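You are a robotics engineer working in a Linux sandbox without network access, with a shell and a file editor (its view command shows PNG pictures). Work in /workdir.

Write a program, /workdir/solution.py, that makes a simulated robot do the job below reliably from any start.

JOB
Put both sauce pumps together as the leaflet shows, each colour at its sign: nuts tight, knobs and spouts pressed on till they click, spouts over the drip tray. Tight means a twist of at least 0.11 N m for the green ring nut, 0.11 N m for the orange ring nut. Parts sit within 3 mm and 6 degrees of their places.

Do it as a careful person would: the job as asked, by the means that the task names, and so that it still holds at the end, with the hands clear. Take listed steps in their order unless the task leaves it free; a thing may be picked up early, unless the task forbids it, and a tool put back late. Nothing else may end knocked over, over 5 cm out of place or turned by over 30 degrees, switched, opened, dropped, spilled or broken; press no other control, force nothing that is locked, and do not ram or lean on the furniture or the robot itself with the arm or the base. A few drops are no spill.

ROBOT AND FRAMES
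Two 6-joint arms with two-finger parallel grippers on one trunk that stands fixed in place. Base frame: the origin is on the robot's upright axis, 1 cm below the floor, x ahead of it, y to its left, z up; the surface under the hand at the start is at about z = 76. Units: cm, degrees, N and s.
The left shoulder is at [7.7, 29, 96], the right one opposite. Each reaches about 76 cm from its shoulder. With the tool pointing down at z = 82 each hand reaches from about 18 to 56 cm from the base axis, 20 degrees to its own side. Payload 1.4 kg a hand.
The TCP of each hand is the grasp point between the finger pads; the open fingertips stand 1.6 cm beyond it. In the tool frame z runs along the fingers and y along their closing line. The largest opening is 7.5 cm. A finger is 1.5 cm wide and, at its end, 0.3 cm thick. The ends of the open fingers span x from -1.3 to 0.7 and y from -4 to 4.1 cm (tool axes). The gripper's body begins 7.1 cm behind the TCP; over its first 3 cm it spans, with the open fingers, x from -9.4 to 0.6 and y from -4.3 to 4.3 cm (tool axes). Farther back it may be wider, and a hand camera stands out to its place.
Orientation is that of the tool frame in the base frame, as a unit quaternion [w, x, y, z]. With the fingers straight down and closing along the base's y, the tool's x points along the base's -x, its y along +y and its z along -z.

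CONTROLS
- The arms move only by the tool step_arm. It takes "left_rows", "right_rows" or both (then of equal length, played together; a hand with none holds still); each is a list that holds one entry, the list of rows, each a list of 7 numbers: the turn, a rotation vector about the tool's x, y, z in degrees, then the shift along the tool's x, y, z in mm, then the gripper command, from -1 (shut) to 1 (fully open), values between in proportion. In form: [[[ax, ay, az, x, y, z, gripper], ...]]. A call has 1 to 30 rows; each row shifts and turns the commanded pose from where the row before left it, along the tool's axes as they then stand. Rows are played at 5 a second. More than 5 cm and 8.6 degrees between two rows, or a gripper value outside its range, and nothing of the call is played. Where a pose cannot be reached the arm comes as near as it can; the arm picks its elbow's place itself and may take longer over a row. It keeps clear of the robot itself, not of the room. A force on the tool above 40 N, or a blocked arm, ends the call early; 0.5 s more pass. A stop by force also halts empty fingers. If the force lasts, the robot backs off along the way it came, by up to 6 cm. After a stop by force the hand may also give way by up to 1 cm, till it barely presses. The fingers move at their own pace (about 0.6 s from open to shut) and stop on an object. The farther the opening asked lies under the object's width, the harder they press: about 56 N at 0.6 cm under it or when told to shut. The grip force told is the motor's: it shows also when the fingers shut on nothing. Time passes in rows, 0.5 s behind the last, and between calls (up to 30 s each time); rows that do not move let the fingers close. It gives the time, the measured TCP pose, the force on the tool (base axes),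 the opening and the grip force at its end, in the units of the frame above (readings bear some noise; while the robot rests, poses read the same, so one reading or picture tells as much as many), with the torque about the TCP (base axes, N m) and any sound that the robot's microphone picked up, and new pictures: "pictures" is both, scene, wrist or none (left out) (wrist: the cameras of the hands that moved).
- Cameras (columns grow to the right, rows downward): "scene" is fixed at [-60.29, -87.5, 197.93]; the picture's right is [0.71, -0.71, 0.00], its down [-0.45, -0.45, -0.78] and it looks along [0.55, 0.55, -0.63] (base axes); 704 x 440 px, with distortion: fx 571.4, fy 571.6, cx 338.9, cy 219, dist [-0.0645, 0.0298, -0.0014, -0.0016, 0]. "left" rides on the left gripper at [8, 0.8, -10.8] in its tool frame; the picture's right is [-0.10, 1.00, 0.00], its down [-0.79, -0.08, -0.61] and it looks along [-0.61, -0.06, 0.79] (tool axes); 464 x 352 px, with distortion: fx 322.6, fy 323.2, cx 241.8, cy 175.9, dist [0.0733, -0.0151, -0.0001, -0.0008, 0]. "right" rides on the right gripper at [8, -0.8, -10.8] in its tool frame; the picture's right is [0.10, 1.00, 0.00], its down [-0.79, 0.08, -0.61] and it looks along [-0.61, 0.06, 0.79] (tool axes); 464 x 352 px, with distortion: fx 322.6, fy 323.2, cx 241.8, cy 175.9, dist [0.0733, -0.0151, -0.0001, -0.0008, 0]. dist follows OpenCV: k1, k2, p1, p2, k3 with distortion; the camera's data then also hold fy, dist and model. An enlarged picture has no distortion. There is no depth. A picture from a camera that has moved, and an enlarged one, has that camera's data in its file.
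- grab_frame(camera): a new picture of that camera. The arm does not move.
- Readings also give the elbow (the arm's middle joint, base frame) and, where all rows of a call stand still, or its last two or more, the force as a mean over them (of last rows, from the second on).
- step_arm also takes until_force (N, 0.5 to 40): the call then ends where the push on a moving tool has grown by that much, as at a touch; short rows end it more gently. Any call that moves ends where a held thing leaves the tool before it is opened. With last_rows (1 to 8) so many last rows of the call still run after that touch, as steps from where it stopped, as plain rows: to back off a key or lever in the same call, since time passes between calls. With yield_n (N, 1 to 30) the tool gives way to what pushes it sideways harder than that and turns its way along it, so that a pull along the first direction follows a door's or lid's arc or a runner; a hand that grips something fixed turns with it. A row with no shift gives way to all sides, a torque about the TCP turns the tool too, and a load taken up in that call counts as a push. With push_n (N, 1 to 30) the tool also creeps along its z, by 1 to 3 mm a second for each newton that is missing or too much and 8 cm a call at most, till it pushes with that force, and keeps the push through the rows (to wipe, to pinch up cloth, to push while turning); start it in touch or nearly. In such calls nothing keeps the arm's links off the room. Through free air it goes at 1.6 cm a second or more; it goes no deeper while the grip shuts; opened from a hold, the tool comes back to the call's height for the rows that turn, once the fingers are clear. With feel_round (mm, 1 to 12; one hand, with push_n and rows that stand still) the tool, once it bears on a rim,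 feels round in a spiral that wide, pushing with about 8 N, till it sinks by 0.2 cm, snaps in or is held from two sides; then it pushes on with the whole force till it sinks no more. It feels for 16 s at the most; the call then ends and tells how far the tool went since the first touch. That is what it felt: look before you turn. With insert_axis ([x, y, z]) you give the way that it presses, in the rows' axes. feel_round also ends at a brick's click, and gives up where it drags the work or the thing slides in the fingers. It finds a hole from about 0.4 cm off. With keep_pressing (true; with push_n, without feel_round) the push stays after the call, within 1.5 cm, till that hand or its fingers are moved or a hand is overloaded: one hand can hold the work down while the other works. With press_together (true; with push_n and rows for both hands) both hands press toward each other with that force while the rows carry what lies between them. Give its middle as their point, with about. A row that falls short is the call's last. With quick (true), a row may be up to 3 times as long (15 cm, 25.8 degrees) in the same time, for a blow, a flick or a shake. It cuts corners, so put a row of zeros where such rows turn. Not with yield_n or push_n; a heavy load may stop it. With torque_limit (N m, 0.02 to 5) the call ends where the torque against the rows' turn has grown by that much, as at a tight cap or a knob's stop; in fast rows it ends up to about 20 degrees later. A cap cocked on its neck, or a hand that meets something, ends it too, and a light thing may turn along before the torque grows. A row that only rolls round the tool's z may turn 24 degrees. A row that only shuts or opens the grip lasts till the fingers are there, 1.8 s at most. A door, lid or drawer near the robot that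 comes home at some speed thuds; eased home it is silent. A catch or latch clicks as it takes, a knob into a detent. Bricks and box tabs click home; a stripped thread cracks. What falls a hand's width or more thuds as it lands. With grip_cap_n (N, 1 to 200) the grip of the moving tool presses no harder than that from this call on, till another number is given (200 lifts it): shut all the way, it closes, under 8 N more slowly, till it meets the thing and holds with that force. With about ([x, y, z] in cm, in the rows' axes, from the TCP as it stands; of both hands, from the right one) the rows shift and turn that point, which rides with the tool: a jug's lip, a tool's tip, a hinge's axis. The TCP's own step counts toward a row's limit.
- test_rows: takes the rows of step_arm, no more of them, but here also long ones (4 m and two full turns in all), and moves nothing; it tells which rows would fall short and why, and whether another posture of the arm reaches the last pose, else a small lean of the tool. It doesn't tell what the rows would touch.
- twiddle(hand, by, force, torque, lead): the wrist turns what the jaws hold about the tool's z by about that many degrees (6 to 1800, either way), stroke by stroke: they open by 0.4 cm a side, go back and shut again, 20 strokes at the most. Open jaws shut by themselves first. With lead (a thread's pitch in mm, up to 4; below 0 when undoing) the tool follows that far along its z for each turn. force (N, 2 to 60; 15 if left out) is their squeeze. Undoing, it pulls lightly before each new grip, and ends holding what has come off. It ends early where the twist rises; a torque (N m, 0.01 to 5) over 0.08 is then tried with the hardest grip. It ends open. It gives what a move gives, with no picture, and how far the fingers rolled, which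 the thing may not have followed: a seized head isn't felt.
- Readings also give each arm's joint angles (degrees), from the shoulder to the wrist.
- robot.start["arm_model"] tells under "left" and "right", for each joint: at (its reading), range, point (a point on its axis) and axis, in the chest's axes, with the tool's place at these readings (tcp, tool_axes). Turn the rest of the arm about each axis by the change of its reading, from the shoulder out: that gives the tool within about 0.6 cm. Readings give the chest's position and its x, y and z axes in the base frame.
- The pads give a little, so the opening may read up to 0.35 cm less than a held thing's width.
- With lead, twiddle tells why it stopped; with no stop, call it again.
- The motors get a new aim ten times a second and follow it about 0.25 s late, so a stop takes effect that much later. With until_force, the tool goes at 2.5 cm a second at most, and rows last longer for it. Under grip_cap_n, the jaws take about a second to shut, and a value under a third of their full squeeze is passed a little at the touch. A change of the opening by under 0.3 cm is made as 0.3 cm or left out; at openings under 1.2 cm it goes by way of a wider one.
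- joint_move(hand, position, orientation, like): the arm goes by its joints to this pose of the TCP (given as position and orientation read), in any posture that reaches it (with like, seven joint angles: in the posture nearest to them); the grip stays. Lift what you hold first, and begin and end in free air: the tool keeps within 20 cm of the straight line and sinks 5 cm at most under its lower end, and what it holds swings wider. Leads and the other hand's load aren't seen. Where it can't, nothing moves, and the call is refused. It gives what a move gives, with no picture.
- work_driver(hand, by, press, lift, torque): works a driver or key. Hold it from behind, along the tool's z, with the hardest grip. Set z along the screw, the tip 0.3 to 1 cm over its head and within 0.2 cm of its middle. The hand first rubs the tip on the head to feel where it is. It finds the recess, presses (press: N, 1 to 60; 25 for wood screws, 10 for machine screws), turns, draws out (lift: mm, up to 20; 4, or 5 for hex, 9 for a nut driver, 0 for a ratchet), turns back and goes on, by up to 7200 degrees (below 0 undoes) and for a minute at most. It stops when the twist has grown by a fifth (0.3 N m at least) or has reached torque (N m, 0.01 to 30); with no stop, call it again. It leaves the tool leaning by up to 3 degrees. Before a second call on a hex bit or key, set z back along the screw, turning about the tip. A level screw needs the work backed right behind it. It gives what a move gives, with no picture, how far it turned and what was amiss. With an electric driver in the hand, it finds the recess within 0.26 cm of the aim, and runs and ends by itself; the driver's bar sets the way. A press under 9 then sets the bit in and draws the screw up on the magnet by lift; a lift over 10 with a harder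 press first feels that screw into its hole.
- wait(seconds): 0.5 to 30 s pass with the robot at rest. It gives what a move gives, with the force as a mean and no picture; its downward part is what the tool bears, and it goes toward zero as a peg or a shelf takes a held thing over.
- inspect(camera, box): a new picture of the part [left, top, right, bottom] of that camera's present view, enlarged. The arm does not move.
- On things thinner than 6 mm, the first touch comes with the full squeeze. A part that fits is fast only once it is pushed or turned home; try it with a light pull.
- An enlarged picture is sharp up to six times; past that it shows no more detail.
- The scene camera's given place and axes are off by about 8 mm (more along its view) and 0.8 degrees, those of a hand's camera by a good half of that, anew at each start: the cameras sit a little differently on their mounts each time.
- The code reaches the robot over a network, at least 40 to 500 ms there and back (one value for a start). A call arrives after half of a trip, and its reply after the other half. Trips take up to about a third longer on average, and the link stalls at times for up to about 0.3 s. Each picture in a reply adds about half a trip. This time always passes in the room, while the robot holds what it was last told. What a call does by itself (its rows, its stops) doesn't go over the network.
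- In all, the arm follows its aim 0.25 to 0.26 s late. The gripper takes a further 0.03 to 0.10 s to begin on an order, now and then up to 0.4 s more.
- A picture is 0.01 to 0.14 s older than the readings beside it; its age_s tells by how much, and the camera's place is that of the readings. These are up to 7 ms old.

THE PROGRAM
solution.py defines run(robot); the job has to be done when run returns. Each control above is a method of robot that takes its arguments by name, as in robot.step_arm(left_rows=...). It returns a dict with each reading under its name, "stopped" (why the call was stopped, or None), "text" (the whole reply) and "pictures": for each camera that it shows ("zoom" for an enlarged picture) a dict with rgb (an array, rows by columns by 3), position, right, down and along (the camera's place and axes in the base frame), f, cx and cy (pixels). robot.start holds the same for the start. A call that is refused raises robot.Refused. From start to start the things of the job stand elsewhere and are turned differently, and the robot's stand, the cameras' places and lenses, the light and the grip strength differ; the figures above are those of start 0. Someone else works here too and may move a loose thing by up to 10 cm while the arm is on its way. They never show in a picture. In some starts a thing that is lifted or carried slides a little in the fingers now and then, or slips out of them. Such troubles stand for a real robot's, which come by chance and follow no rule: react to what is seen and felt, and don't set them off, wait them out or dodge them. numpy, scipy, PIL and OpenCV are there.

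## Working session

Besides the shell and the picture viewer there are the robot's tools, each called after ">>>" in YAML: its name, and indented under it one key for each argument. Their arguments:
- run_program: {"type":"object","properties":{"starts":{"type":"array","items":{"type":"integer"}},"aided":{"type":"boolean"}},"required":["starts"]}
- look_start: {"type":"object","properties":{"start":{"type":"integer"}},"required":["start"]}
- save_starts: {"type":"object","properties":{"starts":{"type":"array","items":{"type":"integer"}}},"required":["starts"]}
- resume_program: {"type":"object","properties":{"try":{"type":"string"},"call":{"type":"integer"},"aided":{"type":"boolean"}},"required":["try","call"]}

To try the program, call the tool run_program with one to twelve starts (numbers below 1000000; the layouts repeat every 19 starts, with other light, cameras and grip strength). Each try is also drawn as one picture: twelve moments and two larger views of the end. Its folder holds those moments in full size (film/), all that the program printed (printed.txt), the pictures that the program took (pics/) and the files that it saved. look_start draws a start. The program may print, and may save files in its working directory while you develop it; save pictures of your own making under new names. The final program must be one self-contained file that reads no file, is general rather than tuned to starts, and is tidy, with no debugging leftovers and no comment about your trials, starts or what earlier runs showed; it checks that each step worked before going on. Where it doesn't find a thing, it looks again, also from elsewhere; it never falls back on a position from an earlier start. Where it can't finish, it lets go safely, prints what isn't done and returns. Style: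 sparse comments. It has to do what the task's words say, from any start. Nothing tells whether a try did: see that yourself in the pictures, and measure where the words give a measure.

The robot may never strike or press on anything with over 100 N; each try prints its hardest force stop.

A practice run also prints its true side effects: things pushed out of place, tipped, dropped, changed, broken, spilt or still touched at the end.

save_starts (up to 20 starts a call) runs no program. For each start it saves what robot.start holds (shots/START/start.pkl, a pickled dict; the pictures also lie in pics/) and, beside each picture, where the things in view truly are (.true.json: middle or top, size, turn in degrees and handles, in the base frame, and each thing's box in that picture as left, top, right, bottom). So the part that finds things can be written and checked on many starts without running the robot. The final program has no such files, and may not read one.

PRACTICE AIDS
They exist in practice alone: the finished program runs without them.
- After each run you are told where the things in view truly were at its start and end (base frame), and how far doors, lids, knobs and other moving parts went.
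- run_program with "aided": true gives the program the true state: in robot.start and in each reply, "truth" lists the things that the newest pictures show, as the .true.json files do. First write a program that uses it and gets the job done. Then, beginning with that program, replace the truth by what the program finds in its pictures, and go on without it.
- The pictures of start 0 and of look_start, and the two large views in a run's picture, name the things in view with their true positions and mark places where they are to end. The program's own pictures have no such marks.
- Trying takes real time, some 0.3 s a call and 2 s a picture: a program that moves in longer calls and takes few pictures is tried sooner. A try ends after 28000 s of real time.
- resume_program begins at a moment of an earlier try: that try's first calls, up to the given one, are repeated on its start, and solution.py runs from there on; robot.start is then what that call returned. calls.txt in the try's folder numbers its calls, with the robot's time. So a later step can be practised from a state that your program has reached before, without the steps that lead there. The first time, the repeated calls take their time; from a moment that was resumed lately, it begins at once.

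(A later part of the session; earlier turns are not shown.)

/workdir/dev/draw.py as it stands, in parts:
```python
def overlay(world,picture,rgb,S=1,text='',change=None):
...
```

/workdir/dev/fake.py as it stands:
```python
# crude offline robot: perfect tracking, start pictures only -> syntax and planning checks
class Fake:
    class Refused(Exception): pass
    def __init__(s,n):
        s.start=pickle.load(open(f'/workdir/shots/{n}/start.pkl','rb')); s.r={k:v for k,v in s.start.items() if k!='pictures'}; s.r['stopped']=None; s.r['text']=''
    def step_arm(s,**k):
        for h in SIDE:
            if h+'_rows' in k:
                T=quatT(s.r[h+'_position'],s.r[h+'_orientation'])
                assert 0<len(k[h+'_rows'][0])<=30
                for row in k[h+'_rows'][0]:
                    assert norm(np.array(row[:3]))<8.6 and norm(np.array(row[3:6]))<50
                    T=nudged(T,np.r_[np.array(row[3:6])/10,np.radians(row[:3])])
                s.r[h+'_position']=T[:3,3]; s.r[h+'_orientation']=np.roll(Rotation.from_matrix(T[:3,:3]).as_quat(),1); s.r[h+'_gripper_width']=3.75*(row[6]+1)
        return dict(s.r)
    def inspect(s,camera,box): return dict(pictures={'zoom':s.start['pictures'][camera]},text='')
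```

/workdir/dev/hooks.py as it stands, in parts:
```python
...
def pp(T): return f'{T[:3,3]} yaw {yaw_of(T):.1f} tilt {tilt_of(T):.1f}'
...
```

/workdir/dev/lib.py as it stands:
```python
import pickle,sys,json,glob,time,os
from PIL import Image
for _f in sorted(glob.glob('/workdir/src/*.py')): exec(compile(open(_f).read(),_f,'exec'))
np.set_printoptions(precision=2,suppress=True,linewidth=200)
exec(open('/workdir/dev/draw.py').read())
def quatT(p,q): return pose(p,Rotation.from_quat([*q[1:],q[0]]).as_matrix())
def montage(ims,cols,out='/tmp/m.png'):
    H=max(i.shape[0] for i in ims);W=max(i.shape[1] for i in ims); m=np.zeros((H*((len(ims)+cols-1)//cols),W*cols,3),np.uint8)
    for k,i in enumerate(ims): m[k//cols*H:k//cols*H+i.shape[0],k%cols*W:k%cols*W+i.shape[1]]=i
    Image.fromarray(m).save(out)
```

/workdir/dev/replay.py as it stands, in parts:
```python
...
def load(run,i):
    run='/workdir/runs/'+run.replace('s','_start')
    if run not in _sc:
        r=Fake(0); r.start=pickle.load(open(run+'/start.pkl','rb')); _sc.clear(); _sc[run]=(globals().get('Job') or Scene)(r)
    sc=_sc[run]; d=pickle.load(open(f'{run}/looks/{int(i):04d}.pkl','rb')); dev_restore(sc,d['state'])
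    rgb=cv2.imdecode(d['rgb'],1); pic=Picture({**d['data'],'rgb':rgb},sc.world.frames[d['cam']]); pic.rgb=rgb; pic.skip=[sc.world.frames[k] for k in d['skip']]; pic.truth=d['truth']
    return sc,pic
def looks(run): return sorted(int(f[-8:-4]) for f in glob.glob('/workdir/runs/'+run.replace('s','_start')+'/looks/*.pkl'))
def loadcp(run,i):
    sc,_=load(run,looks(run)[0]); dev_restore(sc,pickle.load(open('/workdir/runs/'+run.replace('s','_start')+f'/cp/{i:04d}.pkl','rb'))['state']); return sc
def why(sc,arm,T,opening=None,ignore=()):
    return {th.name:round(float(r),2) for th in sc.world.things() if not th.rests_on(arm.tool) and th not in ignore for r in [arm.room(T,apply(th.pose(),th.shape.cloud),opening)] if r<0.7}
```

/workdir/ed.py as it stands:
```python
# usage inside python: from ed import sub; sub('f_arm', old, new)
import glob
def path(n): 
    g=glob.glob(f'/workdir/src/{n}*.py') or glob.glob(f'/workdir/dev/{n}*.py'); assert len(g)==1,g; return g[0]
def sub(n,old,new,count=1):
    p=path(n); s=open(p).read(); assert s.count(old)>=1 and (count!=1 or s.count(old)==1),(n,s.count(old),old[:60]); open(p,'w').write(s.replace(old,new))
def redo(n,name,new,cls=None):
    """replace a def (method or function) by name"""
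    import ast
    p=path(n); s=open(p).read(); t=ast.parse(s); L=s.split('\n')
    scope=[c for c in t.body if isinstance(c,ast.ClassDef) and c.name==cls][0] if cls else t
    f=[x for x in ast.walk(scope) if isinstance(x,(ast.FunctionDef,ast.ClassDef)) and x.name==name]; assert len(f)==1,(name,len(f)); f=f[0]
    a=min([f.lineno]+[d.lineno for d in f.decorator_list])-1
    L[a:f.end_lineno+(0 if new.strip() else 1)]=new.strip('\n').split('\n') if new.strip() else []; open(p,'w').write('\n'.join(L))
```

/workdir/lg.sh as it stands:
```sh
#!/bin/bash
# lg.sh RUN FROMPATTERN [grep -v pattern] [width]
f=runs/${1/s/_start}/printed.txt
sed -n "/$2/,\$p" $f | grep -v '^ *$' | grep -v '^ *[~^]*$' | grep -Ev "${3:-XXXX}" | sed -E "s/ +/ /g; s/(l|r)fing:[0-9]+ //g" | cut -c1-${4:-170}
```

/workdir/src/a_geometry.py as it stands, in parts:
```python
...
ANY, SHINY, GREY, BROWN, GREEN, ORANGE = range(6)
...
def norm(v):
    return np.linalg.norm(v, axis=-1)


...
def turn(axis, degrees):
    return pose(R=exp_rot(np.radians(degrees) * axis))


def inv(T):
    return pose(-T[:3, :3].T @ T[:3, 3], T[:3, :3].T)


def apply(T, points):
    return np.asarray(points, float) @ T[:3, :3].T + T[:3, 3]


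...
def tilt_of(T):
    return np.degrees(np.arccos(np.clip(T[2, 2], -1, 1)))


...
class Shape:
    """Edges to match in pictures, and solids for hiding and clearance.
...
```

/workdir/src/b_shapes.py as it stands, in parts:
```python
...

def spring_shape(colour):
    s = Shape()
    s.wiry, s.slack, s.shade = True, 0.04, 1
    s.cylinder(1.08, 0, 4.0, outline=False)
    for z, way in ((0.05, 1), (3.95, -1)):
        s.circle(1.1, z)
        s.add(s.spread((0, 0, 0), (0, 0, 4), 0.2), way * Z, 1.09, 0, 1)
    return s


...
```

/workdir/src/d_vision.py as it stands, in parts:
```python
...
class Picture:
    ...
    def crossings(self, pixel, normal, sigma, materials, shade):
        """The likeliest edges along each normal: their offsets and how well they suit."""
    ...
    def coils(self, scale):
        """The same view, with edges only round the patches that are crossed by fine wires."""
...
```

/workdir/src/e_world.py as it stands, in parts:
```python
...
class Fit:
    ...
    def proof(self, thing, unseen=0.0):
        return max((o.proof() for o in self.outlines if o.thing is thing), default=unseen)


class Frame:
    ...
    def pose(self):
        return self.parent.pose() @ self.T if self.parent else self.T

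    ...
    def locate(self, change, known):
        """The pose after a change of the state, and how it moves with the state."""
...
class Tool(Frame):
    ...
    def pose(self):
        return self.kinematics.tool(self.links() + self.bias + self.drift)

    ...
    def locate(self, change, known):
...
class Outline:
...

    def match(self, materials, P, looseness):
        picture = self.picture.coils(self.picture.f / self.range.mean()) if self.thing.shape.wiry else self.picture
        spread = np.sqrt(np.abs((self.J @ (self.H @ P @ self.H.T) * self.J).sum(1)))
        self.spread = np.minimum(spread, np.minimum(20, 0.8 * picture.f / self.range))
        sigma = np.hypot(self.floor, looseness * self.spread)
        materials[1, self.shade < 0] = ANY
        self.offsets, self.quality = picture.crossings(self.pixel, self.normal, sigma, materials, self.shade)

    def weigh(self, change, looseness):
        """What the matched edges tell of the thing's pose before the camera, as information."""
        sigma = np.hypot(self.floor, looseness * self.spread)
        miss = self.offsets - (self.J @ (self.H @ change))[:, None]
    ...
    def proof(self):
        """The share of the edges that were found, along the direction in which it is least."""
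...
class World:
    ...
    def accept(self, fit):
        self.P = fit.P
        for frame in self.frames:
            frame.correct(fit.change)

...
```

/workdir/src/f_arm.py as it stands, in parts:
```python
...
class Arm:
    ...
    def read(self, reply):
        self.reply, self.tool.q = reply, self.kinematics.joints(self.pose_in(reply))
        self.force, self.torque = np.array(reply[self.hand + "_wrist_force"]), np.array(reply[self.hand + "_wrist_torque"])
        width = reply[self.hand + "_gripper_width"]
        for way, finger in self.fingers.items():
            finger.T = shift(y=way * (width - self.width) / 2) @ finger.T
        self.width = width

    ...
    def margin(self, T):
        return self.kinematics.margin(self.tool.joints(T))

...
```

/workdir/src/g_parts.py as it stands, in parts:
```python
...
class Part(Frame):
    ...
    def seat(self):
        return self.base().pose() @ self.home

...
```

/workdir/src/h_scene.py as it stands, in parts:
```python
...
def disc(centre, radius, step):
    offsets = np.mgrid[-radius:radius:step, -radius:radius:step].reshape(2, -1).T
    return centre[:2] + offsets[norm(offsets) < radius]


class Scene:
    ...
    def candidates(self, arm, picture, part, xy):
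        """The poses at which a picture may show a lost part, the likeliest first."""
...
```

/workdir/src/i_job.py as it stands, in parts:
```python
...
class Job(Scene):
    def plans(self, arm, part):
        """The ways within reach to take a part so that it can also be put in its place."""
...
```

View /tmp/m.png

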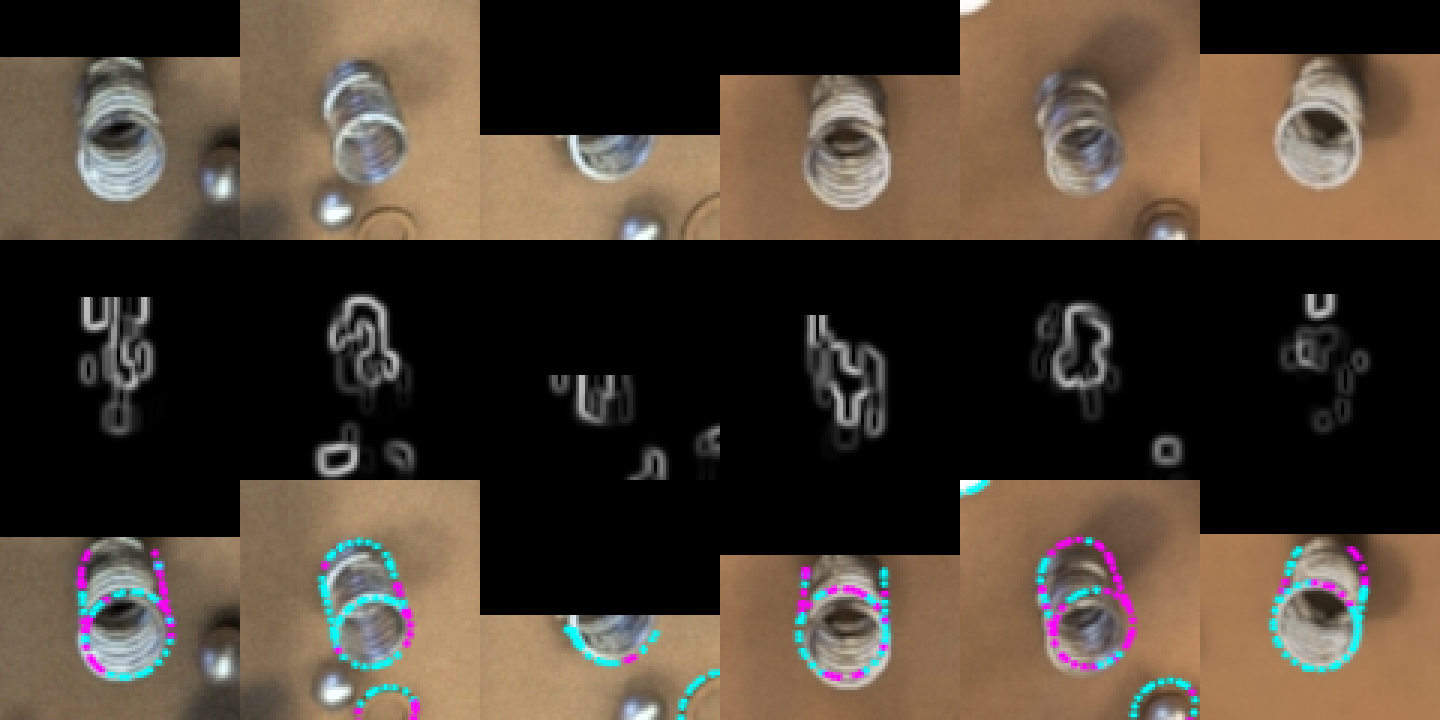

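```bash
cd /workdir && cat > e.py <<'E'
from ed import *
redo('e_world','match','''
    def match(self, materials, P, looseness):
        picture, shade, scale = self.picture, self.shade, self.picture.f / self.range
        if self.thing.shape.wiry:
            picture, shade = (picture.coils(scale.mean()), shade) if scale.mean() > 20 else (picture, 0 * shade)
        spread = np.sqrt(np.abs((self.J @ (self.H @ P @ self.H.T) * self.J).sum(1)))
        self.spread = np.minimum(spread, np.minimum(20, 0.8 * scale))
        sigma = np.hypot(self.floor, looseness * self.spread)
        materials[1, shade < 0] = ANY
        self.offsets, self.quality = picture.crossings(self.pixel, self.normal, sigma, materials, shade)
''')
sub('b_shapes','''def spring_shape(colour):
    s = Shape()''','''def spring_shape(colour):
    s = Shape(SHINY)''')
E
python3 e.py; cat > e.py <<'E'
exec(open('/workdir/dev/replay.py').read())
for run in ('026s2','026s3','026s4','026s5','026s6','026s7'):
  out=[]
  for i in looks(run):
    if i>34 or i<9: continue
    sc,pic=load(run,i); part=sc.parts[9 if i>20 else 8]
    fit=sc.fit(pic); out+=[(i,round(o.support,2)) for o in fit.outlines if o.thing is part]
  print(run,[(i,float(s)) for i,s in out])
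for run,ids in (('026s3',(45,47,49,54,62)),('026s7',(55,57,59,62))):
  for i in ids:
    if i not in looks(run): continue
    sc,pic=load(run,i); sc.world.accept(sc.fit(pic)); part=sc.parts[9]; true=apply(part.pump.tray.pose(),(-9,1.8,0))
    print(run,i,[round(float(norm(T[:3,3]-true)),1) for T in sc.candidates(sc.arms[1],pic,part,disc(true,20,0.25))])
sc=loadcp('026s4',166); part=sc.parts[3]; print(pp(part.pose()),pp(part.seat()),[a.kinematics.shoulder for a in sc.arms])
for arm in sc.arms:
    pl=sorted(sc.plans(arm,part),key=lambda p:p.cost); print(arm.hand,len(pl))
    for p in pl[:8]:
        place=part.seat()@turn(Z,p.spin)@inv(part.pose())@p.pick
        print(round(p.cost),round(180-tilt_of(p.pick)),arm.margin(p.pick),why(sc,arm,p.pick,7.4,[part]),why(sc,arm,place,7.4,[part]))
E
python3 e.py
```

```text
026s2 [(12, 0.77), (16, 0.7), (23, 0.39), (29, 0.66), (33, 0.71)]
026s3 [(12, 0.74), (16, 0.72), (23, 0.13), (27, 0.69), (29, 0.7), (33, 0.73)]
026s4 [(12, 0.77), (16, 0.71), (23, 0.49), (27, 0.61), (29, 0.79), (33, 0.73)]
026s5 [(12, 0.78), (16, 0.77), (23, 0.44), (29, 0.77), (33, 0.7)]
026s6 [(12, 0.77), (16, 0.72), (23, 0.76), (29, 0.71), (33, 0.71)]
026s7 [(12, 0.81), (16, 0.75), (23, 0.0), (29, 0.78), (33, 0.76)]
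026s3 45 [0.2]
026s3 47 [0.2]
026s3 49 []
026s3 54 [0.3, 14.5, 14.8]
026s3 62 [0.2]
026s7 55 [0.0, 1.0]
026s7 57 [0.1]
026s7 59 [0.2, 18.0]
026s7 62 [15.4]
[ 62.03 -11.63  75.  ] yaw 4.4 tilt 0.1 [54.   11.31 83.12] yaw 4.2 tilt 0.2 [array([ 6., 30., 96.]), array([  6., -30.,  96.])]
left 0
right 3
45 50 59.34789289754081 {'orange tray': 0.47, 'orange knob': -1.65} {'left hand': -0.25, 'left finger': -0.99}
49 45 58.08575161180051 {'orange tray': 0.46, 'orange knob': -0.34} {'left hand': -0.04, 'left finger': -1.01}
50 55 59.74845250987263 {'left hand': -0.23, 'left finger': -0.23, 'station': -0.23, 'leaflet stand': -0.23, 'green tray': -0.23, 'green jar': -0.23, 'green lid': -0.23, 'green barrel': -0.23, 'green ball': -0.23, 'green spring': -0.23, 'green piston': -0.23, 'green nut': -0.23, 'green collar': -0.23, 'green knob': -0.23, 'green spout': -0.23, 'orange tray': -0.7, 'orange jar': -0.23, 'orange barrel': -0.23, 'orange ball': -0.23, 'orange spring': -0.23, 'orange piston': -0.23, 'orange nut': -0.23, 'orange collar': -0.23, 'orange knob': -1.79, 'orange spout': -0.23} {'left hand': -0.27, 'left finger': -0.94}
```

```bash
cd /workdir && grep '^==' runs/026_start6/printed.txt | awk '{print $2,$3,$(NF-2),$(NF-1),$NF}'; grep -E 'twist|check_seat|Trouble|snap' runs/026_start6/printed.txt | sed -E 's/ +/ /g' | cut -c1-110; ls runs/026_start6; nproc; uptime
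```

```text
green jar 59 t=132 real=127
orange jar 99 t=226 real=229
green lid 126 t=289 real=294
orange lid 163 t=374 real=376
green barrel 193 t=442 real=439
orange barrel 226 t=520 real=542
green ball 257 t=594 real=634
orange ball 295 t=679 real=712
green spring 315 t=726 real=755
orange spring 356 t=823 real=887
green piston 382 t=883 real=958
orange piston 418 t=965 real=1065
green nut 445 t=1025 real=1141
orange nut 632 t=1363 real=1956
green collar 764 t=1631 real=2674
orange collar 792 t=1695 real=2754
green knob 818 t=1757 real=2837
orange knob 856 t=1834 real=2986
green spout 895 t=1917 real=3138
orange spout 935 t=1999 real=3304
end @call 973 t=2081 real=3443
 check_seat[99] green jar [ 0.06 0.06 -0. ] yaw 0.1 tilt 0.1
 check_seat[126] orange jar [ 0.01 0.04 -0.02] yaw -0.3 tilt 0.2
 check_seat[163] green lid [ 0.05 -0.04 0.03] yaw -0.4 tilt 0.0
 check_seat[193] orange lid [-0.01 0.03 0.03] yaw 0.0 tilt 0.0
 check_seat[226] green barrel [0.04 0.02 0.01] yaw -0.3 tilt 0.2
 check_seat[257] orange barrel [ 0.01 -0.02 0.02] yaw 0.0 tilt 0.2
Trouble: the green ball is not where it was.
 check_seat[295] green ball [0. 0. 0.] yaw 0.0 tilt 0.0
 check_seat[315] orange ball [0. 0. 0.] yaw 0.0 tilt 0.0
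Trouble: the green spring is not where it was.
 check_seat[356] green spring [0. 0. 0.] yaw 0.0 tilt 0.0
 check_seat[382] orange spring [0. 0. 0.] yaw 0.0 tilt 0.0
 check_seat[418] green piston [ 0.05 -0.03 0.02] yaw -0.0 tilt 0.3
 check_seat[445] orange piston [0.02 0.08 0.02] yaw -0.0 tilt 0.3
 twist 0.19 0.05
 twist 0.2 0.02
 twist 0.2 0.02
 twist 0.23 -0.01
 twist 0.26 0.0
 twist 0.24 0.02
 twist 0.25 0.04
 twist 0.24 0.04
 twist 0.21 0.03
 twist 0.23 -0.01
 twist 0.24 0.04
 twist 0.24 0.05
 twist 0.19 0.01
 twist 0.24 0.0
 twist 0.22 0.02
 twist 0.24 -0.03
 twist 0.26 0.02
 twist 0.28 0.0
 twist 0.28 0.02
 twist 0.19 0.02
 twist 0.26 0.01
 twist 0.21 0.03
 twist 0.19 0.02
 twist 0.19 0.0
 twist 0.2 0.03
 twist 0.26 0.01
 twist 0.29 0.0
 twist 0.33 0.04
 twist 0.36 0.04
 check_seat[632] green nut [-0. 0.01 -0.02] yaw -0.0 tilt 0.0
 twist -0.02 0.18
 twist 0.0 0.2
 twist 0.02 0.26
 twist -0.03 0.3
 twist -0.01 0.65
 twist -0.04 0.29
 check_seat[764] orange nut [ 0.03 -0.01 0.05] yaw 0.0 tilt 0.2
 check_seat[792] green collar [ 0.04 -0.02 0.05] yaw 0.0 tilt 0.1
 check_seat[818] orange collar [ 0.05 -0.06 0.04] yaw -0.0 tilt 0.2
 [851] step_arm: None ['heard: snap']
 check_seat[856] green knob [ 0.01 0.01 -0. ] yaw -0.0 tilt 0.2
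 [890] step_arm: None ['heard: snap']
 check_seat[895] orange knob [-0.01 0.01 0. ] yaw 0.0 tilt 0.1
 [930] step_arm: None ['heard: snap']
 check_seat[935] green spout [-0.01 0.01 0.04] yaw 0.0 tilt 0.2
 [968] step_arm: None ['heard: snap']
 check_seat[973] orange spout [-0.01 0. 0.04] yaw -0.2 tilt 0.2
calls.txt
cp
film
film.png
looks
pics
printed.txt
solution.py
start.pkl
2
 03:10:53 up  5:30,  0 users,  load average: 0.42, 0.15, 0.04
```

```bash
cd /workdir && ./lg.sh 026s6 '== green nut' 'travel|look|grip\[.*5\.2' 120 | sed -n '1,/== orange nut/p' | grep -vE '^ move' | awk 'NR>14' | sed -E 's/ F \[.*//' | tr '\n' ';' | cut -c1-2500; echo; ./lg.sh 026s6 '== green ball' 'move|travel' 130 | head -12;  ./lg.sh 026s6 '== green spring' 'move|travel' 130 | head -14; head -c 1500 runs/026_start6/calls.txt
```

```text
 sight[472] green nut 0.67 off [-0.02 -0.01 6.8 ] yaw -0.1 tilt 0.2 pad [0.09 0. 1.01]; settle[475] err [ 0.03 -0.02 0.21]; check_grip[475] rise 7.06; sight[477] green nut 0.69 off [ 0.1 -0.1 7.06] yaw 0.2 tilt 0.3 pad [0.09 0.01 1.01]; work_in[478] True rise 4.14 goal 4.56 miss 0.08; work_in[479] True rise 1.00 goal 1.10 miss 0.08; stroke[480] [ 54 -54]; grip[485] left (0, 24) width 3.9; check_grip[485] rise 0.84; grip[494] left (0, 24) width 3.87; check_grip[494] rise 0.82; grip[503] left (0, 24) width 3.93; check_grip[503] rise 0.72; grip[512] left (0, 24) width 3.87; check_grip[512] rise 0.63; grip[521] left (0, 24) width 3.93; check_grip[521] rise 0.54; grip[530] left (0, 24) width 3.81; check_grip[530] rise 0.47; [535] step_arm: None ["left hand out of reach, approached as far as the arm can: row 1 (row 1: the arm can't take that ; grip[539] left (0, 24) width 3.93; check_grip[539] rise 0.37; grip[548] left (0, 24) width 3.84; check_grip[548] rise -0.08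; grip[572] left (0, 24) width 3.93; check_grip[572] rise -0.24; twist 0.19 0.05; twist 0.2 0.02; twist 0.2 0.02; twist 0.23 -0.01; twist 0.26 0.0; twist 0.24 0.02; twist 0.25 0.04; twist 0.24 0.04; twist 0.21 0.03; twist 0.23 -0.01; twist 0.24 0.04; grip[596] left (0, 24) width 3.87; check_grip[596] rise -0.31; twist 0.24 0.05; twist 0.19 0.01; twist 0.24 0.0; twist 0.22 0.02; twist 0.24 -0.03; twist 0.26 0.02; twist 0.28 0.0; twist 0.28 0.02; twist 0.19 0.02; twist 0.26 0.01; twist 0.21 0.03; twist 0.19 0.02; twist 0.19 0.0; grip[620] left (0, 24) width 3.93; check_grip[620] rise 0.05; twist 0.2 0.03; twist 0.26 0.01; twist 0.29 0.0; twist 0.33 0.04; twist 0.36 0.04; check_grip[628] rise 0.05; grip[629] left (5.15,) width 5.19; check_seat[632] green nut [-0. 0.01 -0.02] yaw -0.0 tilt 0.0;== orange nut @call 632 t=1363 real=1956;

== green ball @call 257 t=594 real=634
 plan[257] green ball left cost 32 lean 40 yaw -15 spin 345
 sees[261] green ball False [40.84 -4.9 77.15] yaw 0.0 tilt 0.0
Trouble: the green ball is not where it was.
 look 263 l x1.0 stat:65 gtray:87 gjar:58 glid:60 otray:81 ojar:45 olid:76 obarr:71 oball:76 ospri:38 onut:71 ocoll:66
 sees[264] green ball False [41.73 0.79 76.91] yaw 0.0 tilt 0.0
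 sees[265] green ball False [41.25 -3.89 76.9 ] yaw -0.0 tilt 0.0
 sees[266] green ball False [41.11 -7.49 76.92] yaw 0.0 tilt 0.0
 sees[267] green ball False [41.65 -0.4 76.9 ] yaw 0.0 tilt 0.0
 sees[268] green ball False [41.38 -2.72 76.9 ] yaw 0.0 tilt 0.0
 look 270 l x1.0 stat:66 gtray:84 gjar:65 glid:82 gbarr:72 otray:78 ojar:47 olid:75 obarr:64 oball:73 ospri:22 opist:75 oknob:75
 look 271 l x5.0 gball:78 otray:56 ospri:34
== green spring @call 315 t=726 real=755
 plan[315] green spring left cost 16 lean 30 yaw -22 spin 345
 sees[318] green spring False [37.06 16.11 75.98] yaw -6.6 tilt 0.0
Trouble: the green spring is not where it was.
 look 320 l x1.0 stat:70 gtray:75 gjar:33 glid:74 gpist:74 gnut:78 gcoll:76 gknob:79 gspou:71 otray:72 opist:44
 look 321 l x4.2 gtray:83 gspri:63 gpist:55
 sees[321] green spring True [40.3 12.05 76.04] yaw 0.1 tilt 0.3
 plan[321] green spring left cost 16 lean 30 yaw -30 spin 0
 look 323 l x1.5 stat:69 gtray:78 gjar:69 gspri:57 gpist:84
 sees[323] green spring True [40.25 12.06 76.08] yaw 0.1 tilt 0.2
 settle[325] err [-0.07 -0.08 -0.16] F [-1. 1.5 -0.7]
 look 326 l x1.5 stat:70 gtray:73 gjar:45 gspri:58 gpist:82
 sees[326] green spring True [40.18 12.11 76.12] yaw 0.1 tilt 0.3
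 grip[328] left (0, 15) width 2.13 F [ 0.2 -0.4 1.3] grip 11.4
1 2.1 s step_arm
2 3.7 s step_arm
3 7.0 s step_arm
4 10.2 s step_arm
5 12.6 s step_arm
6 12.9 s inspect
7 17.2 s step_arm
8 17.6 s inspect
9 22.6 s step_arm
10 22.9 s inspect
11 26.4 s step_arm
12 26.8 s inspect
13 30.3 s step_arm
14 30.6 s inspect
15 34.2 s step_arm
16 34.5 s inspect
17 38.2 s step_arm
18 38.6 s inspect
19 43.8 s step_arm
20 47.1 s step_arm
21 50.4 s step_arm
22 52.9 s step_arm
23 53.3 s inspect
24 57.6 s step_arm
25 58.0 s inspect
26 64.0 s step_arm
27 64.3 s inspect
28 67.8 s step_arm
29 68.2 s inspect
30 71.6 s step_arm
31 72.0 s inspect
32 75.8 s step_arm
33 76.2 s inspect
34 79.9 s step_arm
35 80.4 s inspect
36 85.2 s step_arm
37 88.1 s step_arm
38 88.4 s inspect
39 92.9 s step_arm
40 93.2 s inspect
41 98.6 s step_arm
42 99.0 s inspect
43 103.5 s step_arm
44 103.8 s inspect
45 108.3 s step_arm
46 108.7 s inspect
47 110.3 s inspect
48 113.0 s step_arm
49 116.4 s step_arm
50 116.7 s inspect
51 118.6 s inspect
52 119.2 s inspect
53 122.7 s step_arm
54 125.8 s step_arm
55 126.1 s inspect
56 128.2 s inspect
57 131.6 s step_arm
58 131.9 s inspect
59 133.6 s inspect
60 137.4 s step_arm
61 141.9 s step_arm
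62 143.0 s step_arm
63 143.3 s inspect
64 147.1 s step_arm
65 150.6 s step_arm
66 154.0 s step_arm
67 154.4 s inspect
68 157.3 s step_arm
69 160.0 s step_arm
70 162.1 s step_arm
71 166.3 s step_arm
72 167.8 s step_arm
73 172.3 s step_arm
74 172.7 s inspect
75 173.4 s inspect
76 173.9 s inspect
77 177.9 s step_arm
78 181.3 s step_arm
79 184.8 s step_arm
80 188
```

View /workdir/runs/026_start6/film.png

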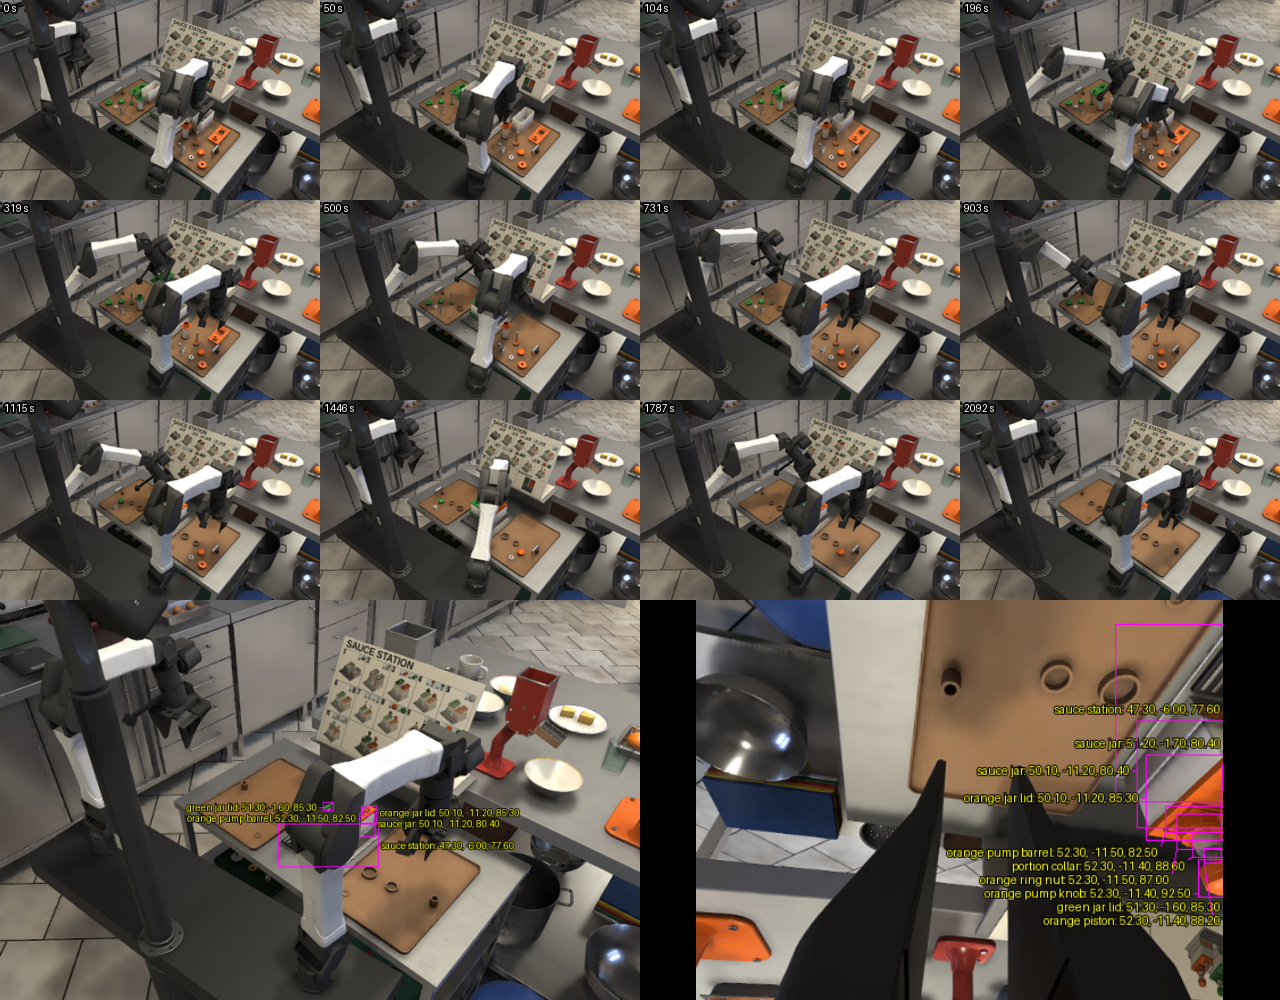

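```bash
cd /workdir && cat > e.py <<'E'
exec(open('/workdir/dev/replay.py').read())
for i in looks('026s6'):
    if 476<i<766:
        t=pickle.load(open(f'runs/026_start6/looks/{i:04d}.pkl','rb'))['truth']; c='green' if i<633 else 'orange'
        print(i,' | '.join(f"{x['name'].split()[-1]} {x['centre']} y{x['yaw']:.0f} t{x['tilt']}" for x in t if x['name'] in (c+' ring nut',c+' pump barrel')))
E
python3 e.py; ./lg.sh 026s6 'grip\[539' 'look' 330 | sed -n '1,/== orange nut/p' | grep -v twist | head -30; grep -m1 'out of reach' runs/026_start6/printed.txt | cut -c1-600;  grep -c 'out of reach' runs/026_start*/printed.txt
```

```text
477 barrel [53.5, -1.7, 82.5] y-97 t0 | nut [53.6, -1.8, 94.1] y-127 t1
483 barrel [53.6, -1.7, 82.5] y-97 t0 | nut [53.6, -1.7, 87.9] y-127 t0
492 barrel [53.3, -1.8, 82.5] y-99 t0 | nut [53.3, -1.8, 87.8] y126 t0
501 barrel [53.3, -2.0, 82.5] y-100 t0 | nut [53.3, -2.0, 87.7] y18 t0
510 barrel [53.3, -2.0, 82.5] y-100 t0 | nut [53.3, -2.0, 87.6] y-89 t0
519 barrel [53.3, -2.0, 82.5] y-98 t0 | nut [53.3, -2.0, 87.5] y166 t0
528 barrel [53.4, -2.0, 82.5] y-99 t0 | nut [53.4, -2.0, 87.5] y60 t0
537 barrel [53.5, -2.1, 82.5] y-97 t0 | nut [53.5, -2.1, 87.4] y-45 t0
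546 barrel [53.4, -1.9, 82.5] y-95 t0 | nut [53.4, -1.9, 87.3] y-149 t0
570 barrel [53.5, -2.0, 82.5] y-94 t0 | nut [53.5, -2.0, 87.2] y108 t0
594 barrel [53.6, -2.0, 82.5] y-98 t0 | nut [53.6, -2.0, 87.1] y4 t0
618 barrel [53.6, -2.0, 82.5] y-96 t0 | nut [53.6, -2.0, 87.0] y-96 t0
631 barrel [53.5, -1.9, 82.5] y-100 t0 | nut [53.5, -1.9, 87.0] y-131 t0
632 barrel [53.5, -1.9, 82.5] y-100 t0 | nut [53.5, -1.9, 87.0] y-131 t0
635 barrel [52.1, -11.4, 82.5] y-97 t0
637 barrel [52.1, -11.4, 82.5] y-97 t0
644 barrel [52.1, -11.4, 82.5] y-97 t0
645 barrel [52.1, -11.4, 82.5] y-97 t0
646 barrel [52.1, -11.4, 82.5] y-97 t0
651 barrel [52.1, -11.4, 82.5] y-97 t0
652 barrel [52.1, -11.4, 82.5] y-97 t0
660 barrel [52.1, -11.5, 82.5] y-97 t0
670 barrel [52.2, -11.5, 82.5] y-99 t0
680 barrel [52.1, -11.6, 82.5] y-99 t0
690 barrel [52.3, -11.5, 82.5] y-93 t0
700 barrel [52.3, -11.6, 82.5] y-95 t0
710 barrel [52.3, -11.5, 82.5] y-100 t0
720 barrel [52.3, -11.4, 82.5] y-93 t0
752 barrel [52.2, -11.4, 82.5] y-93 t0
763 barrel [52.2, -11.5, 82.5] y-100 t0
764 barrel [52.2, -11.5, 82.5] y-100 t0
 grip[539] left (0, 24) width 3.93 F [-1.3 1.5 0. ] grip 24.2
 check_grip[539] rise 0.37
 move[543] left err [0.45 0.27 0.02] F [-4.6 2. 0. ] M [ 0.03 -0.04 0.03]
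 grip[544] left (5.25,) width 5.22 F [-2.2 1. -0.5] grip 0.0
 move[547] left err [ 0.06 -0.17 0.29] F [-2.9 2.3 -0.5] M [-0.06 -0.01 -0.03]
 grip[548] left (0, 24) width 3.84 F [ 1.5 -2.2 4.1] grip 24.5
 check_grip[548] rise -0.08
 move[567] left err [ 0.3 -0.07 0.1 ] F [ 3.6 -0.9 0.6] M [-0.01 0.04 0.01]
 grip[568] left (5.25,) width 5.25 F [-2. 1. 0.] grip 0.2
 move[571] left err [ 0.02 0.14 -0.48] F [ 3.2 -2.1 0.6] M [ 0.03 0.03 -0.01]
 grip[572] left (0, 24) width 3.93 F [-2. 0.3 2.8] grip 24.5
 check_grip[572] rise -0.24
 move[591] left err [0.07 0.36 0.12] F [-1.2 1.1 -2.1] M [ 0.01 -0.04 0.1 ]
 grip[592] left (5.25,) width 5.25 F [0.3 0.6 0.1] grip 0.5
 move[595] left err [-0.39 -0.26 -0.43] F [-1.3 -1.3 0.9] M [0.08 0.01 0.1 ]
 grip[596] left (0, 24) width 3.87 F [-1.5 -0.1 1.2] grip 23.8
 check_grip[596] rise -0.31
 move[615] left err [0.28 0.27 0.43] F [-3.8 1.3 -0.8] M [0.04 0. 0.06]
 grip[616] left (5.25,) width 5.28 F [ 0.8 -0.3 0.5] grip 0.0
 move[619] left err [ 0.06 -0.07 0.28] F [ 0.7 -0.3 0.4] M [ 0.01 0.07 -0.02]
 grip[620] left (0, 24) width 3.93 F [-0.2 0.9 -0.9] grip 24.6
 check_grip[620] rise 0.05
 move[628] left err [-0.47 0.13 -0.41] F [-2.8 2.5 1.1] M [-0.03 -0.02 0. ]
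 check_grip[628] rise 0.05
 grip[629] left (5.15,) width 5.19 F [0.2 1.1 0.6] grip 0.0
 move[630] left err [ 0.02 -0.01 -0.36] F [-5.1 3.5 -2.3] M [-0.06 -0.06 0. ]
 check_seat[632] green nut [-0. 0.01 -0.02] yaw -0.0 tilt 0.0
== orange nut @call 632 t=1363 real=1956
   [535] step_arm: None ["left hand out of reach, approached as far as the arm can: row 1 (row 1: the arm can't take that pose from this posture; short by 0.0 cm and 3.0 degrees)"]
runs/026_start2/printed.txt:0
runs/026_start3/printed.txt:0
runs/026_start4/printed.txt:0
runs/026_start5/printed.txt:0
runs/026_start6/printed.txt:1
runs/026_start7/printed.txt:0
```

```bash
cd /workdir && cat > e.py <<'E'
exec(open('/workdir/dev/replay.py').read())
last=None
for i in looks('026s6'):
    if i<330:
        t=pickle.load(open(f'runs/026_start6/looks/{i:04d}.pkl','rb'))['truth']
        s=[x['centre'] for x in t if 'spring' in x['name'] and x['centre'][1]>0]
        if s: print(i,s[0][:2],end='; ')
print(); print(t[0], [x['name'] for x in t])
E
python3 e.py; grep -E 'sees.*ball' runs/026_start6/printed.txt | head -12| cut -c1-90; grep -E "someone|moved|Trouble" runs/0{17,18,19,20}_start*/printed.txt | cut -c1-120 | head -20
```

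```text
6 [38.3, 15.9]; 8 [38.3, 15.9]; 10 [38.3, 15.9]; 12 [38.3, 15.9]; 14 [38.3, 15.9]; 16 [38.3, 15.9]; 18 [38.3, 15.9]; 23 [38.3, 15.9]; 25 [38.3, 15.9]; 27 [38.3, 15.9]; 29 [38.3, 15.9]; 31 [38.3, 15.9]; 33 [38.3, 15.9]; 35 [38.3, 15.9]; 38 [38.3, 15.9]; 40 [38.3, 15.9]; 42 [38.3, 15.9]; 44 [38.3, 15.9]; 46 [38.3, 15.9]; 47 [38.3, 15.9]; 50 [38.3, 15.9]; 51 [38.3, 15.9]; 52 [38.3, 15.9]; 55 [38.3, 15.9]; 56 [38.3, 15.9]; 58 [38.3, 15.9]; 59 [38.3, 15.9]; 63 [38.3, 15.9]; 67 [38.3, 15.9]; 74 [38.3, 15.9]; 75 [38.3, 15.9]; 76 [38.3, 15.9]; 81 [38.3, 15.9]; 82 [38.3, 15.9]; 87 [38.3, 15.9]; 88 [38.3, 15.9]; 92 [38.3, 15.9]; 93 [38.3, 15.9]; 98 [38.3, 15.9]; 99 [38.3, 15.9]; 103 [38.3, 15.9]; 106 [38.3, 15.9]; 113 [38.3, 15.9]; 114 [38.3, 15.9]; 115 [38.3, 15.9]; 119 [38.3, 15.9]; 120 [38.3, 15.9]; 125 [38.3, 15.9]; 126 [38.3, 15.9]; 130 [38.3, 15.9]; 132 [38.3, 15.9]; 139 [38.3, 15.9]; 140 [38.3, 15.9]; 141 [38.3, 15.9]; 146 [38.3, 15.9]; 147 [38.3, 15.9]; 152 [38.3, 15.9]; 153 [38.3, 15.9]; 156 [38.3, 15.9]; 157 [38.3, 15.9]; 162 [38.3, 15.9]; 163 [38.3, 15.9]; 167 [38.3, 15.9]; 169 [38.3, 15.9]; 176 [38.3, 15.9]; 177 [38.3, 15.9]; 178 [38.3, 15.9]; 183 [38.3, 15.9]; 184 [38.3, 15.9]; 186 [38.3, 15.9]; 187 [38.3, 15.9]; 192 [38.3, 15.9]; 193 [38.3, 15.9]; 196 [38.3, 15.9]; 199 [38.3, 15.9]; 205 [38.3, 16.0]; 206 [38.3, 16.0]; 207 [38.3, 16.0]; 211 [38.3, 16.0]; 212 [38.3, 16.0]; 215 [38.3, 16.0]; 216 [38.3, 16.0]; 225 [38.3, 16.0]; 226 [38.3, 16.0]; 229 [38.3, 16.0]; 232 [38.3, 16.0]; 238 [38.3, 16.0]; 239 [38.3, 16.0]; 240 [38.3, 16.0]; 244 [38.3, 16.0]; 245 [38.3, 16.0]; 248 [38.3, 16.0]; 249 [38.3, 16.0]; 256 [38.3, 16.0]; 257 [38.3, 16.0]; 261 [38.3, 16.0]; 263 [38.3, 16.0]; 264 [38.3, 16.0]; 265 [38.3, 16.0]; 266 [38.3, 16.0]; 267 [38.3, 16.0]; 268 [38.3, 16.0];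 270 [38.3, 16.0]; 271 [38.3, 16.0]; 274 [38.3, 16.0]; 277 [38.3, 16.0]; 284 [38.3, 16.0]; 285 [38.3, 16.0]; 286 [38.3, 16.0]; 291 [38.3, 16.0]; 292 [38.3, 16.0]; 298 [38.3, 16.0]; 300 [38.3, 16.0]; 307 [38.3, 16.0]; 308 [38.3, 16.0]; 309 [38.3, 16.0]; 311 [38.3, 16.0]; 312 [38.3, 16.0]; 318 [41.6, 11.9]; 320 [41.6, 11.9]; 321 [41.6, 11.9]; 323 [41.6, 11.9]; 326 [41.6, 11.9]; 
{'name': 'sauce station', 'centre': [47.3, -6.0, 77.6], 'size': [18.4, 20.2, 4.6], 'yaw': -97.0, 'tilt': 0, 'foot_top_z': [75.3, 79.9]} ['sauce station', 'sauce jar', 'green jar lid', 'green pump barrel', 'valve ball', 'pump spring', 'green piston', 'portion collar', 'sauce jar', 'orange jar lid', 'orange pump barrel', 'valve ball', 'pump spring', 'orange piston', 'portion collar', 'green ring nut']
  sees[51] green ball False [41.23 -3.64 76.15] yaw -0.0 tilt 0.0
  sees[52] green ball True [41.02 -5.01 76.15] yaw -0.0 tilt 0.0
  sees[56] orange ball False [40.71 -8.2  76.14] yaw -0.0 tilt 0.0
  sees[59] orange ball True [34.03 -2.94 74.67] yaw 0.0 tilt 0.0
  sees[261] green ball False [40.84 -4.9  77.15] yaw 0.0 tilt 0.0
  sees[264] green ball False [41.73  0.79 76.91] yaw 0.0 tilt 0.0
  sees[265] green ball False [41.25 -3.89 76.9 ] yaw -0.0 tilt 0.0
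  sees[266] green ball False [41.11 -7.49 76.92] yaw 0.0 tilt 0.0
  sees[267] green ball False [41.65 -0.4  76.9 ] yaw 0.0 tilt 0.0
  sees[268] green ball False [41.38 -2.72 76.9 ] yaw 0.0 tilt 0.0
  sees[271] green ball True [ 35.91 -21.8   75.98] yaw 0.0 tilt 0.0
  sees[274] green ball True [ 35.84 -21.82  75.97] yaw 0.0 tilt 0.0
runs/017_start0/printed.txt:    raise Trouble(f"the {arm.hand} hand met something at the {part.name}")
runs/017_start0/printed.txt:<run_path>.Trouble: the left hand met something at the green ball
runs/017_start1/printed.txt:    raise Trouble(f"the {part.name} does not go in")
runs/017_start1/printed.txt:<run_path>.Trouble: the green piston does not go in
runs/019_start5/printed.txt:    raise Trouble(f"no clear way for the {self.hand} hand")
runs/019_start5/printed.txt:<run_path>.Trouble: no clear way for the right hand
```

```bash
cd /workdir && cat > e.py <<'E'
exec(open('/workdir/dev/replay.py').read())
import re
ims=[];res=[]
for d in sorted(glob.glob('runs/01[789]_start*')+glob.glob('runs/026_start*')):
    run=d[5:].replace('_start','s')
    for m in re.finditer(r'sees\[(\d+)\] (\w+ ball) (\w+)',open(d+'/printed.txt').read()):
        try: sc,pic=load(run,m[1])
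        except Exception as e: continue
        part=[p for p in sc.parts if p.name==m[2]][0]; fit=sc.fit(pic)
        p=part.locate(fit.change,{})[0][:3,3]
        e=min([norm(np.array(t['centre'][:2])-p[:2]) for t in pic.truth or [] if 'ball' in t['name']] or [-1])
        res.append((round(float(fit.proof(part)),2),round(float(e),1),run,m[1]))
        if 0.2<fit.proof(part)<0.55: ims.append(cv2.resize(overlay(sc.world,pic,pic.rgb,1,str(res[-1]),fit.change),None,fx=.6,fy=.6))
print('true',sorted(r[0] for r in res if r[1]<3)); print('false',sorted(r[0] for r in res if r[1]>=3))
montage(ims[:15],5)
E
python3 e.py
```

```text
true [0.57, 0.6, 0.64, 0.69, 0.7, 0.7, 0.7, 0.71, 0.71, 0.71, 0.71, 0.72, 0.73, 0.74, 0.74, 0.75, 0.76, 0.77, 0.78, 0.78, 0.78, 0.8, 0.81, 0.81, 0.81, 0.82, 0.82, 0.82, 0.82, 0.83, 0.85]
false [0.0, 0.13, 0.17, 0.2, 0.21, 0.22, 0.22, 0.22, 0.23, 0.23, 0.23, 0.25, 0.25, 0.26, 0.27, 0.27, 0.27, 0.28, 0.29, 0.29, 0.29, 0.3, 0.31, 0.32, 0.34, 0.34]
```

View /tmp/m.png

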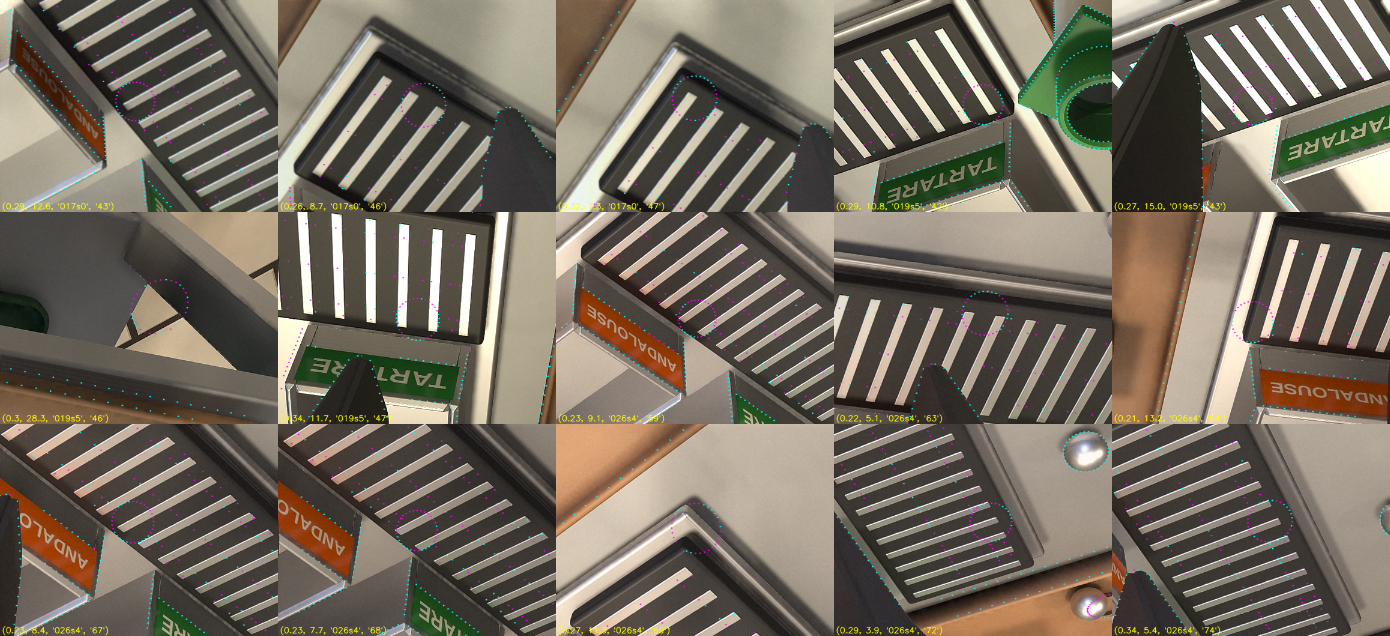

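```bash
cd /workdir && cat > dev/proofs.py <<'E'
exec(open('/workdir/dev/replay.py').read())
import re
res=collections.defaultdict(list)
for d in sorted(sum((glob.glob(f'runs/{a}_start*') for a in sys.argv[1:]),[])):
    run=d[5:].replace('_start','s')
    for m in re.finditer(r'sees\[(\d+)\] (\w+ \w+) (\w+)',open(d+'/printed.txt').read()):
        if 'ball' in m[2]: continue
        try: sc,pic=load(run,m[1])
        except Exception as e: continue
        part=[p for p in sc.parts if p.name==m[2]][0]; fit=sc.fit(pic)
        res[part.kind.name,m[3]].append(int(100*fit.proof(part)))
for k in sorted(res): print(k,*sorted(res[k]))
E
python3 dev/proofs.py 019 020 024 025 026
```

```text
('barrel', 'True') 68 71 71 75 77 77 78 78 79 79 79 79 80 80 81 81 81 83 83 83 83 84
('collar', 'True') 76 76 80 81 81 83 84 84
('jar', 'False') 2 2
('jar', 'True') 78 80 81 81 82 82 82 83 83 84 84 84 85 85 85 85 86 86 86 86 86 87 87 88 88
('knob', 'True') 59 69 71 73 73 79
('lid', 'True') 76 78 80 80 82 82 82 83 85 86 86 86 87 87 87 88 88 88
('nut', 'True') 63 70 77 80 80 80 81 84
('piston', 'True') 72 74 76 76 76 78 78 78 78 78 79 80
('spout', 'True') 77 77 79 83 83 84
('spring', 'False') 0 4 7 18 19
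('spring', 'True') 32 33 37 37 37 38 38 39 39 43 44 45 48 49 50 50 51 53
```

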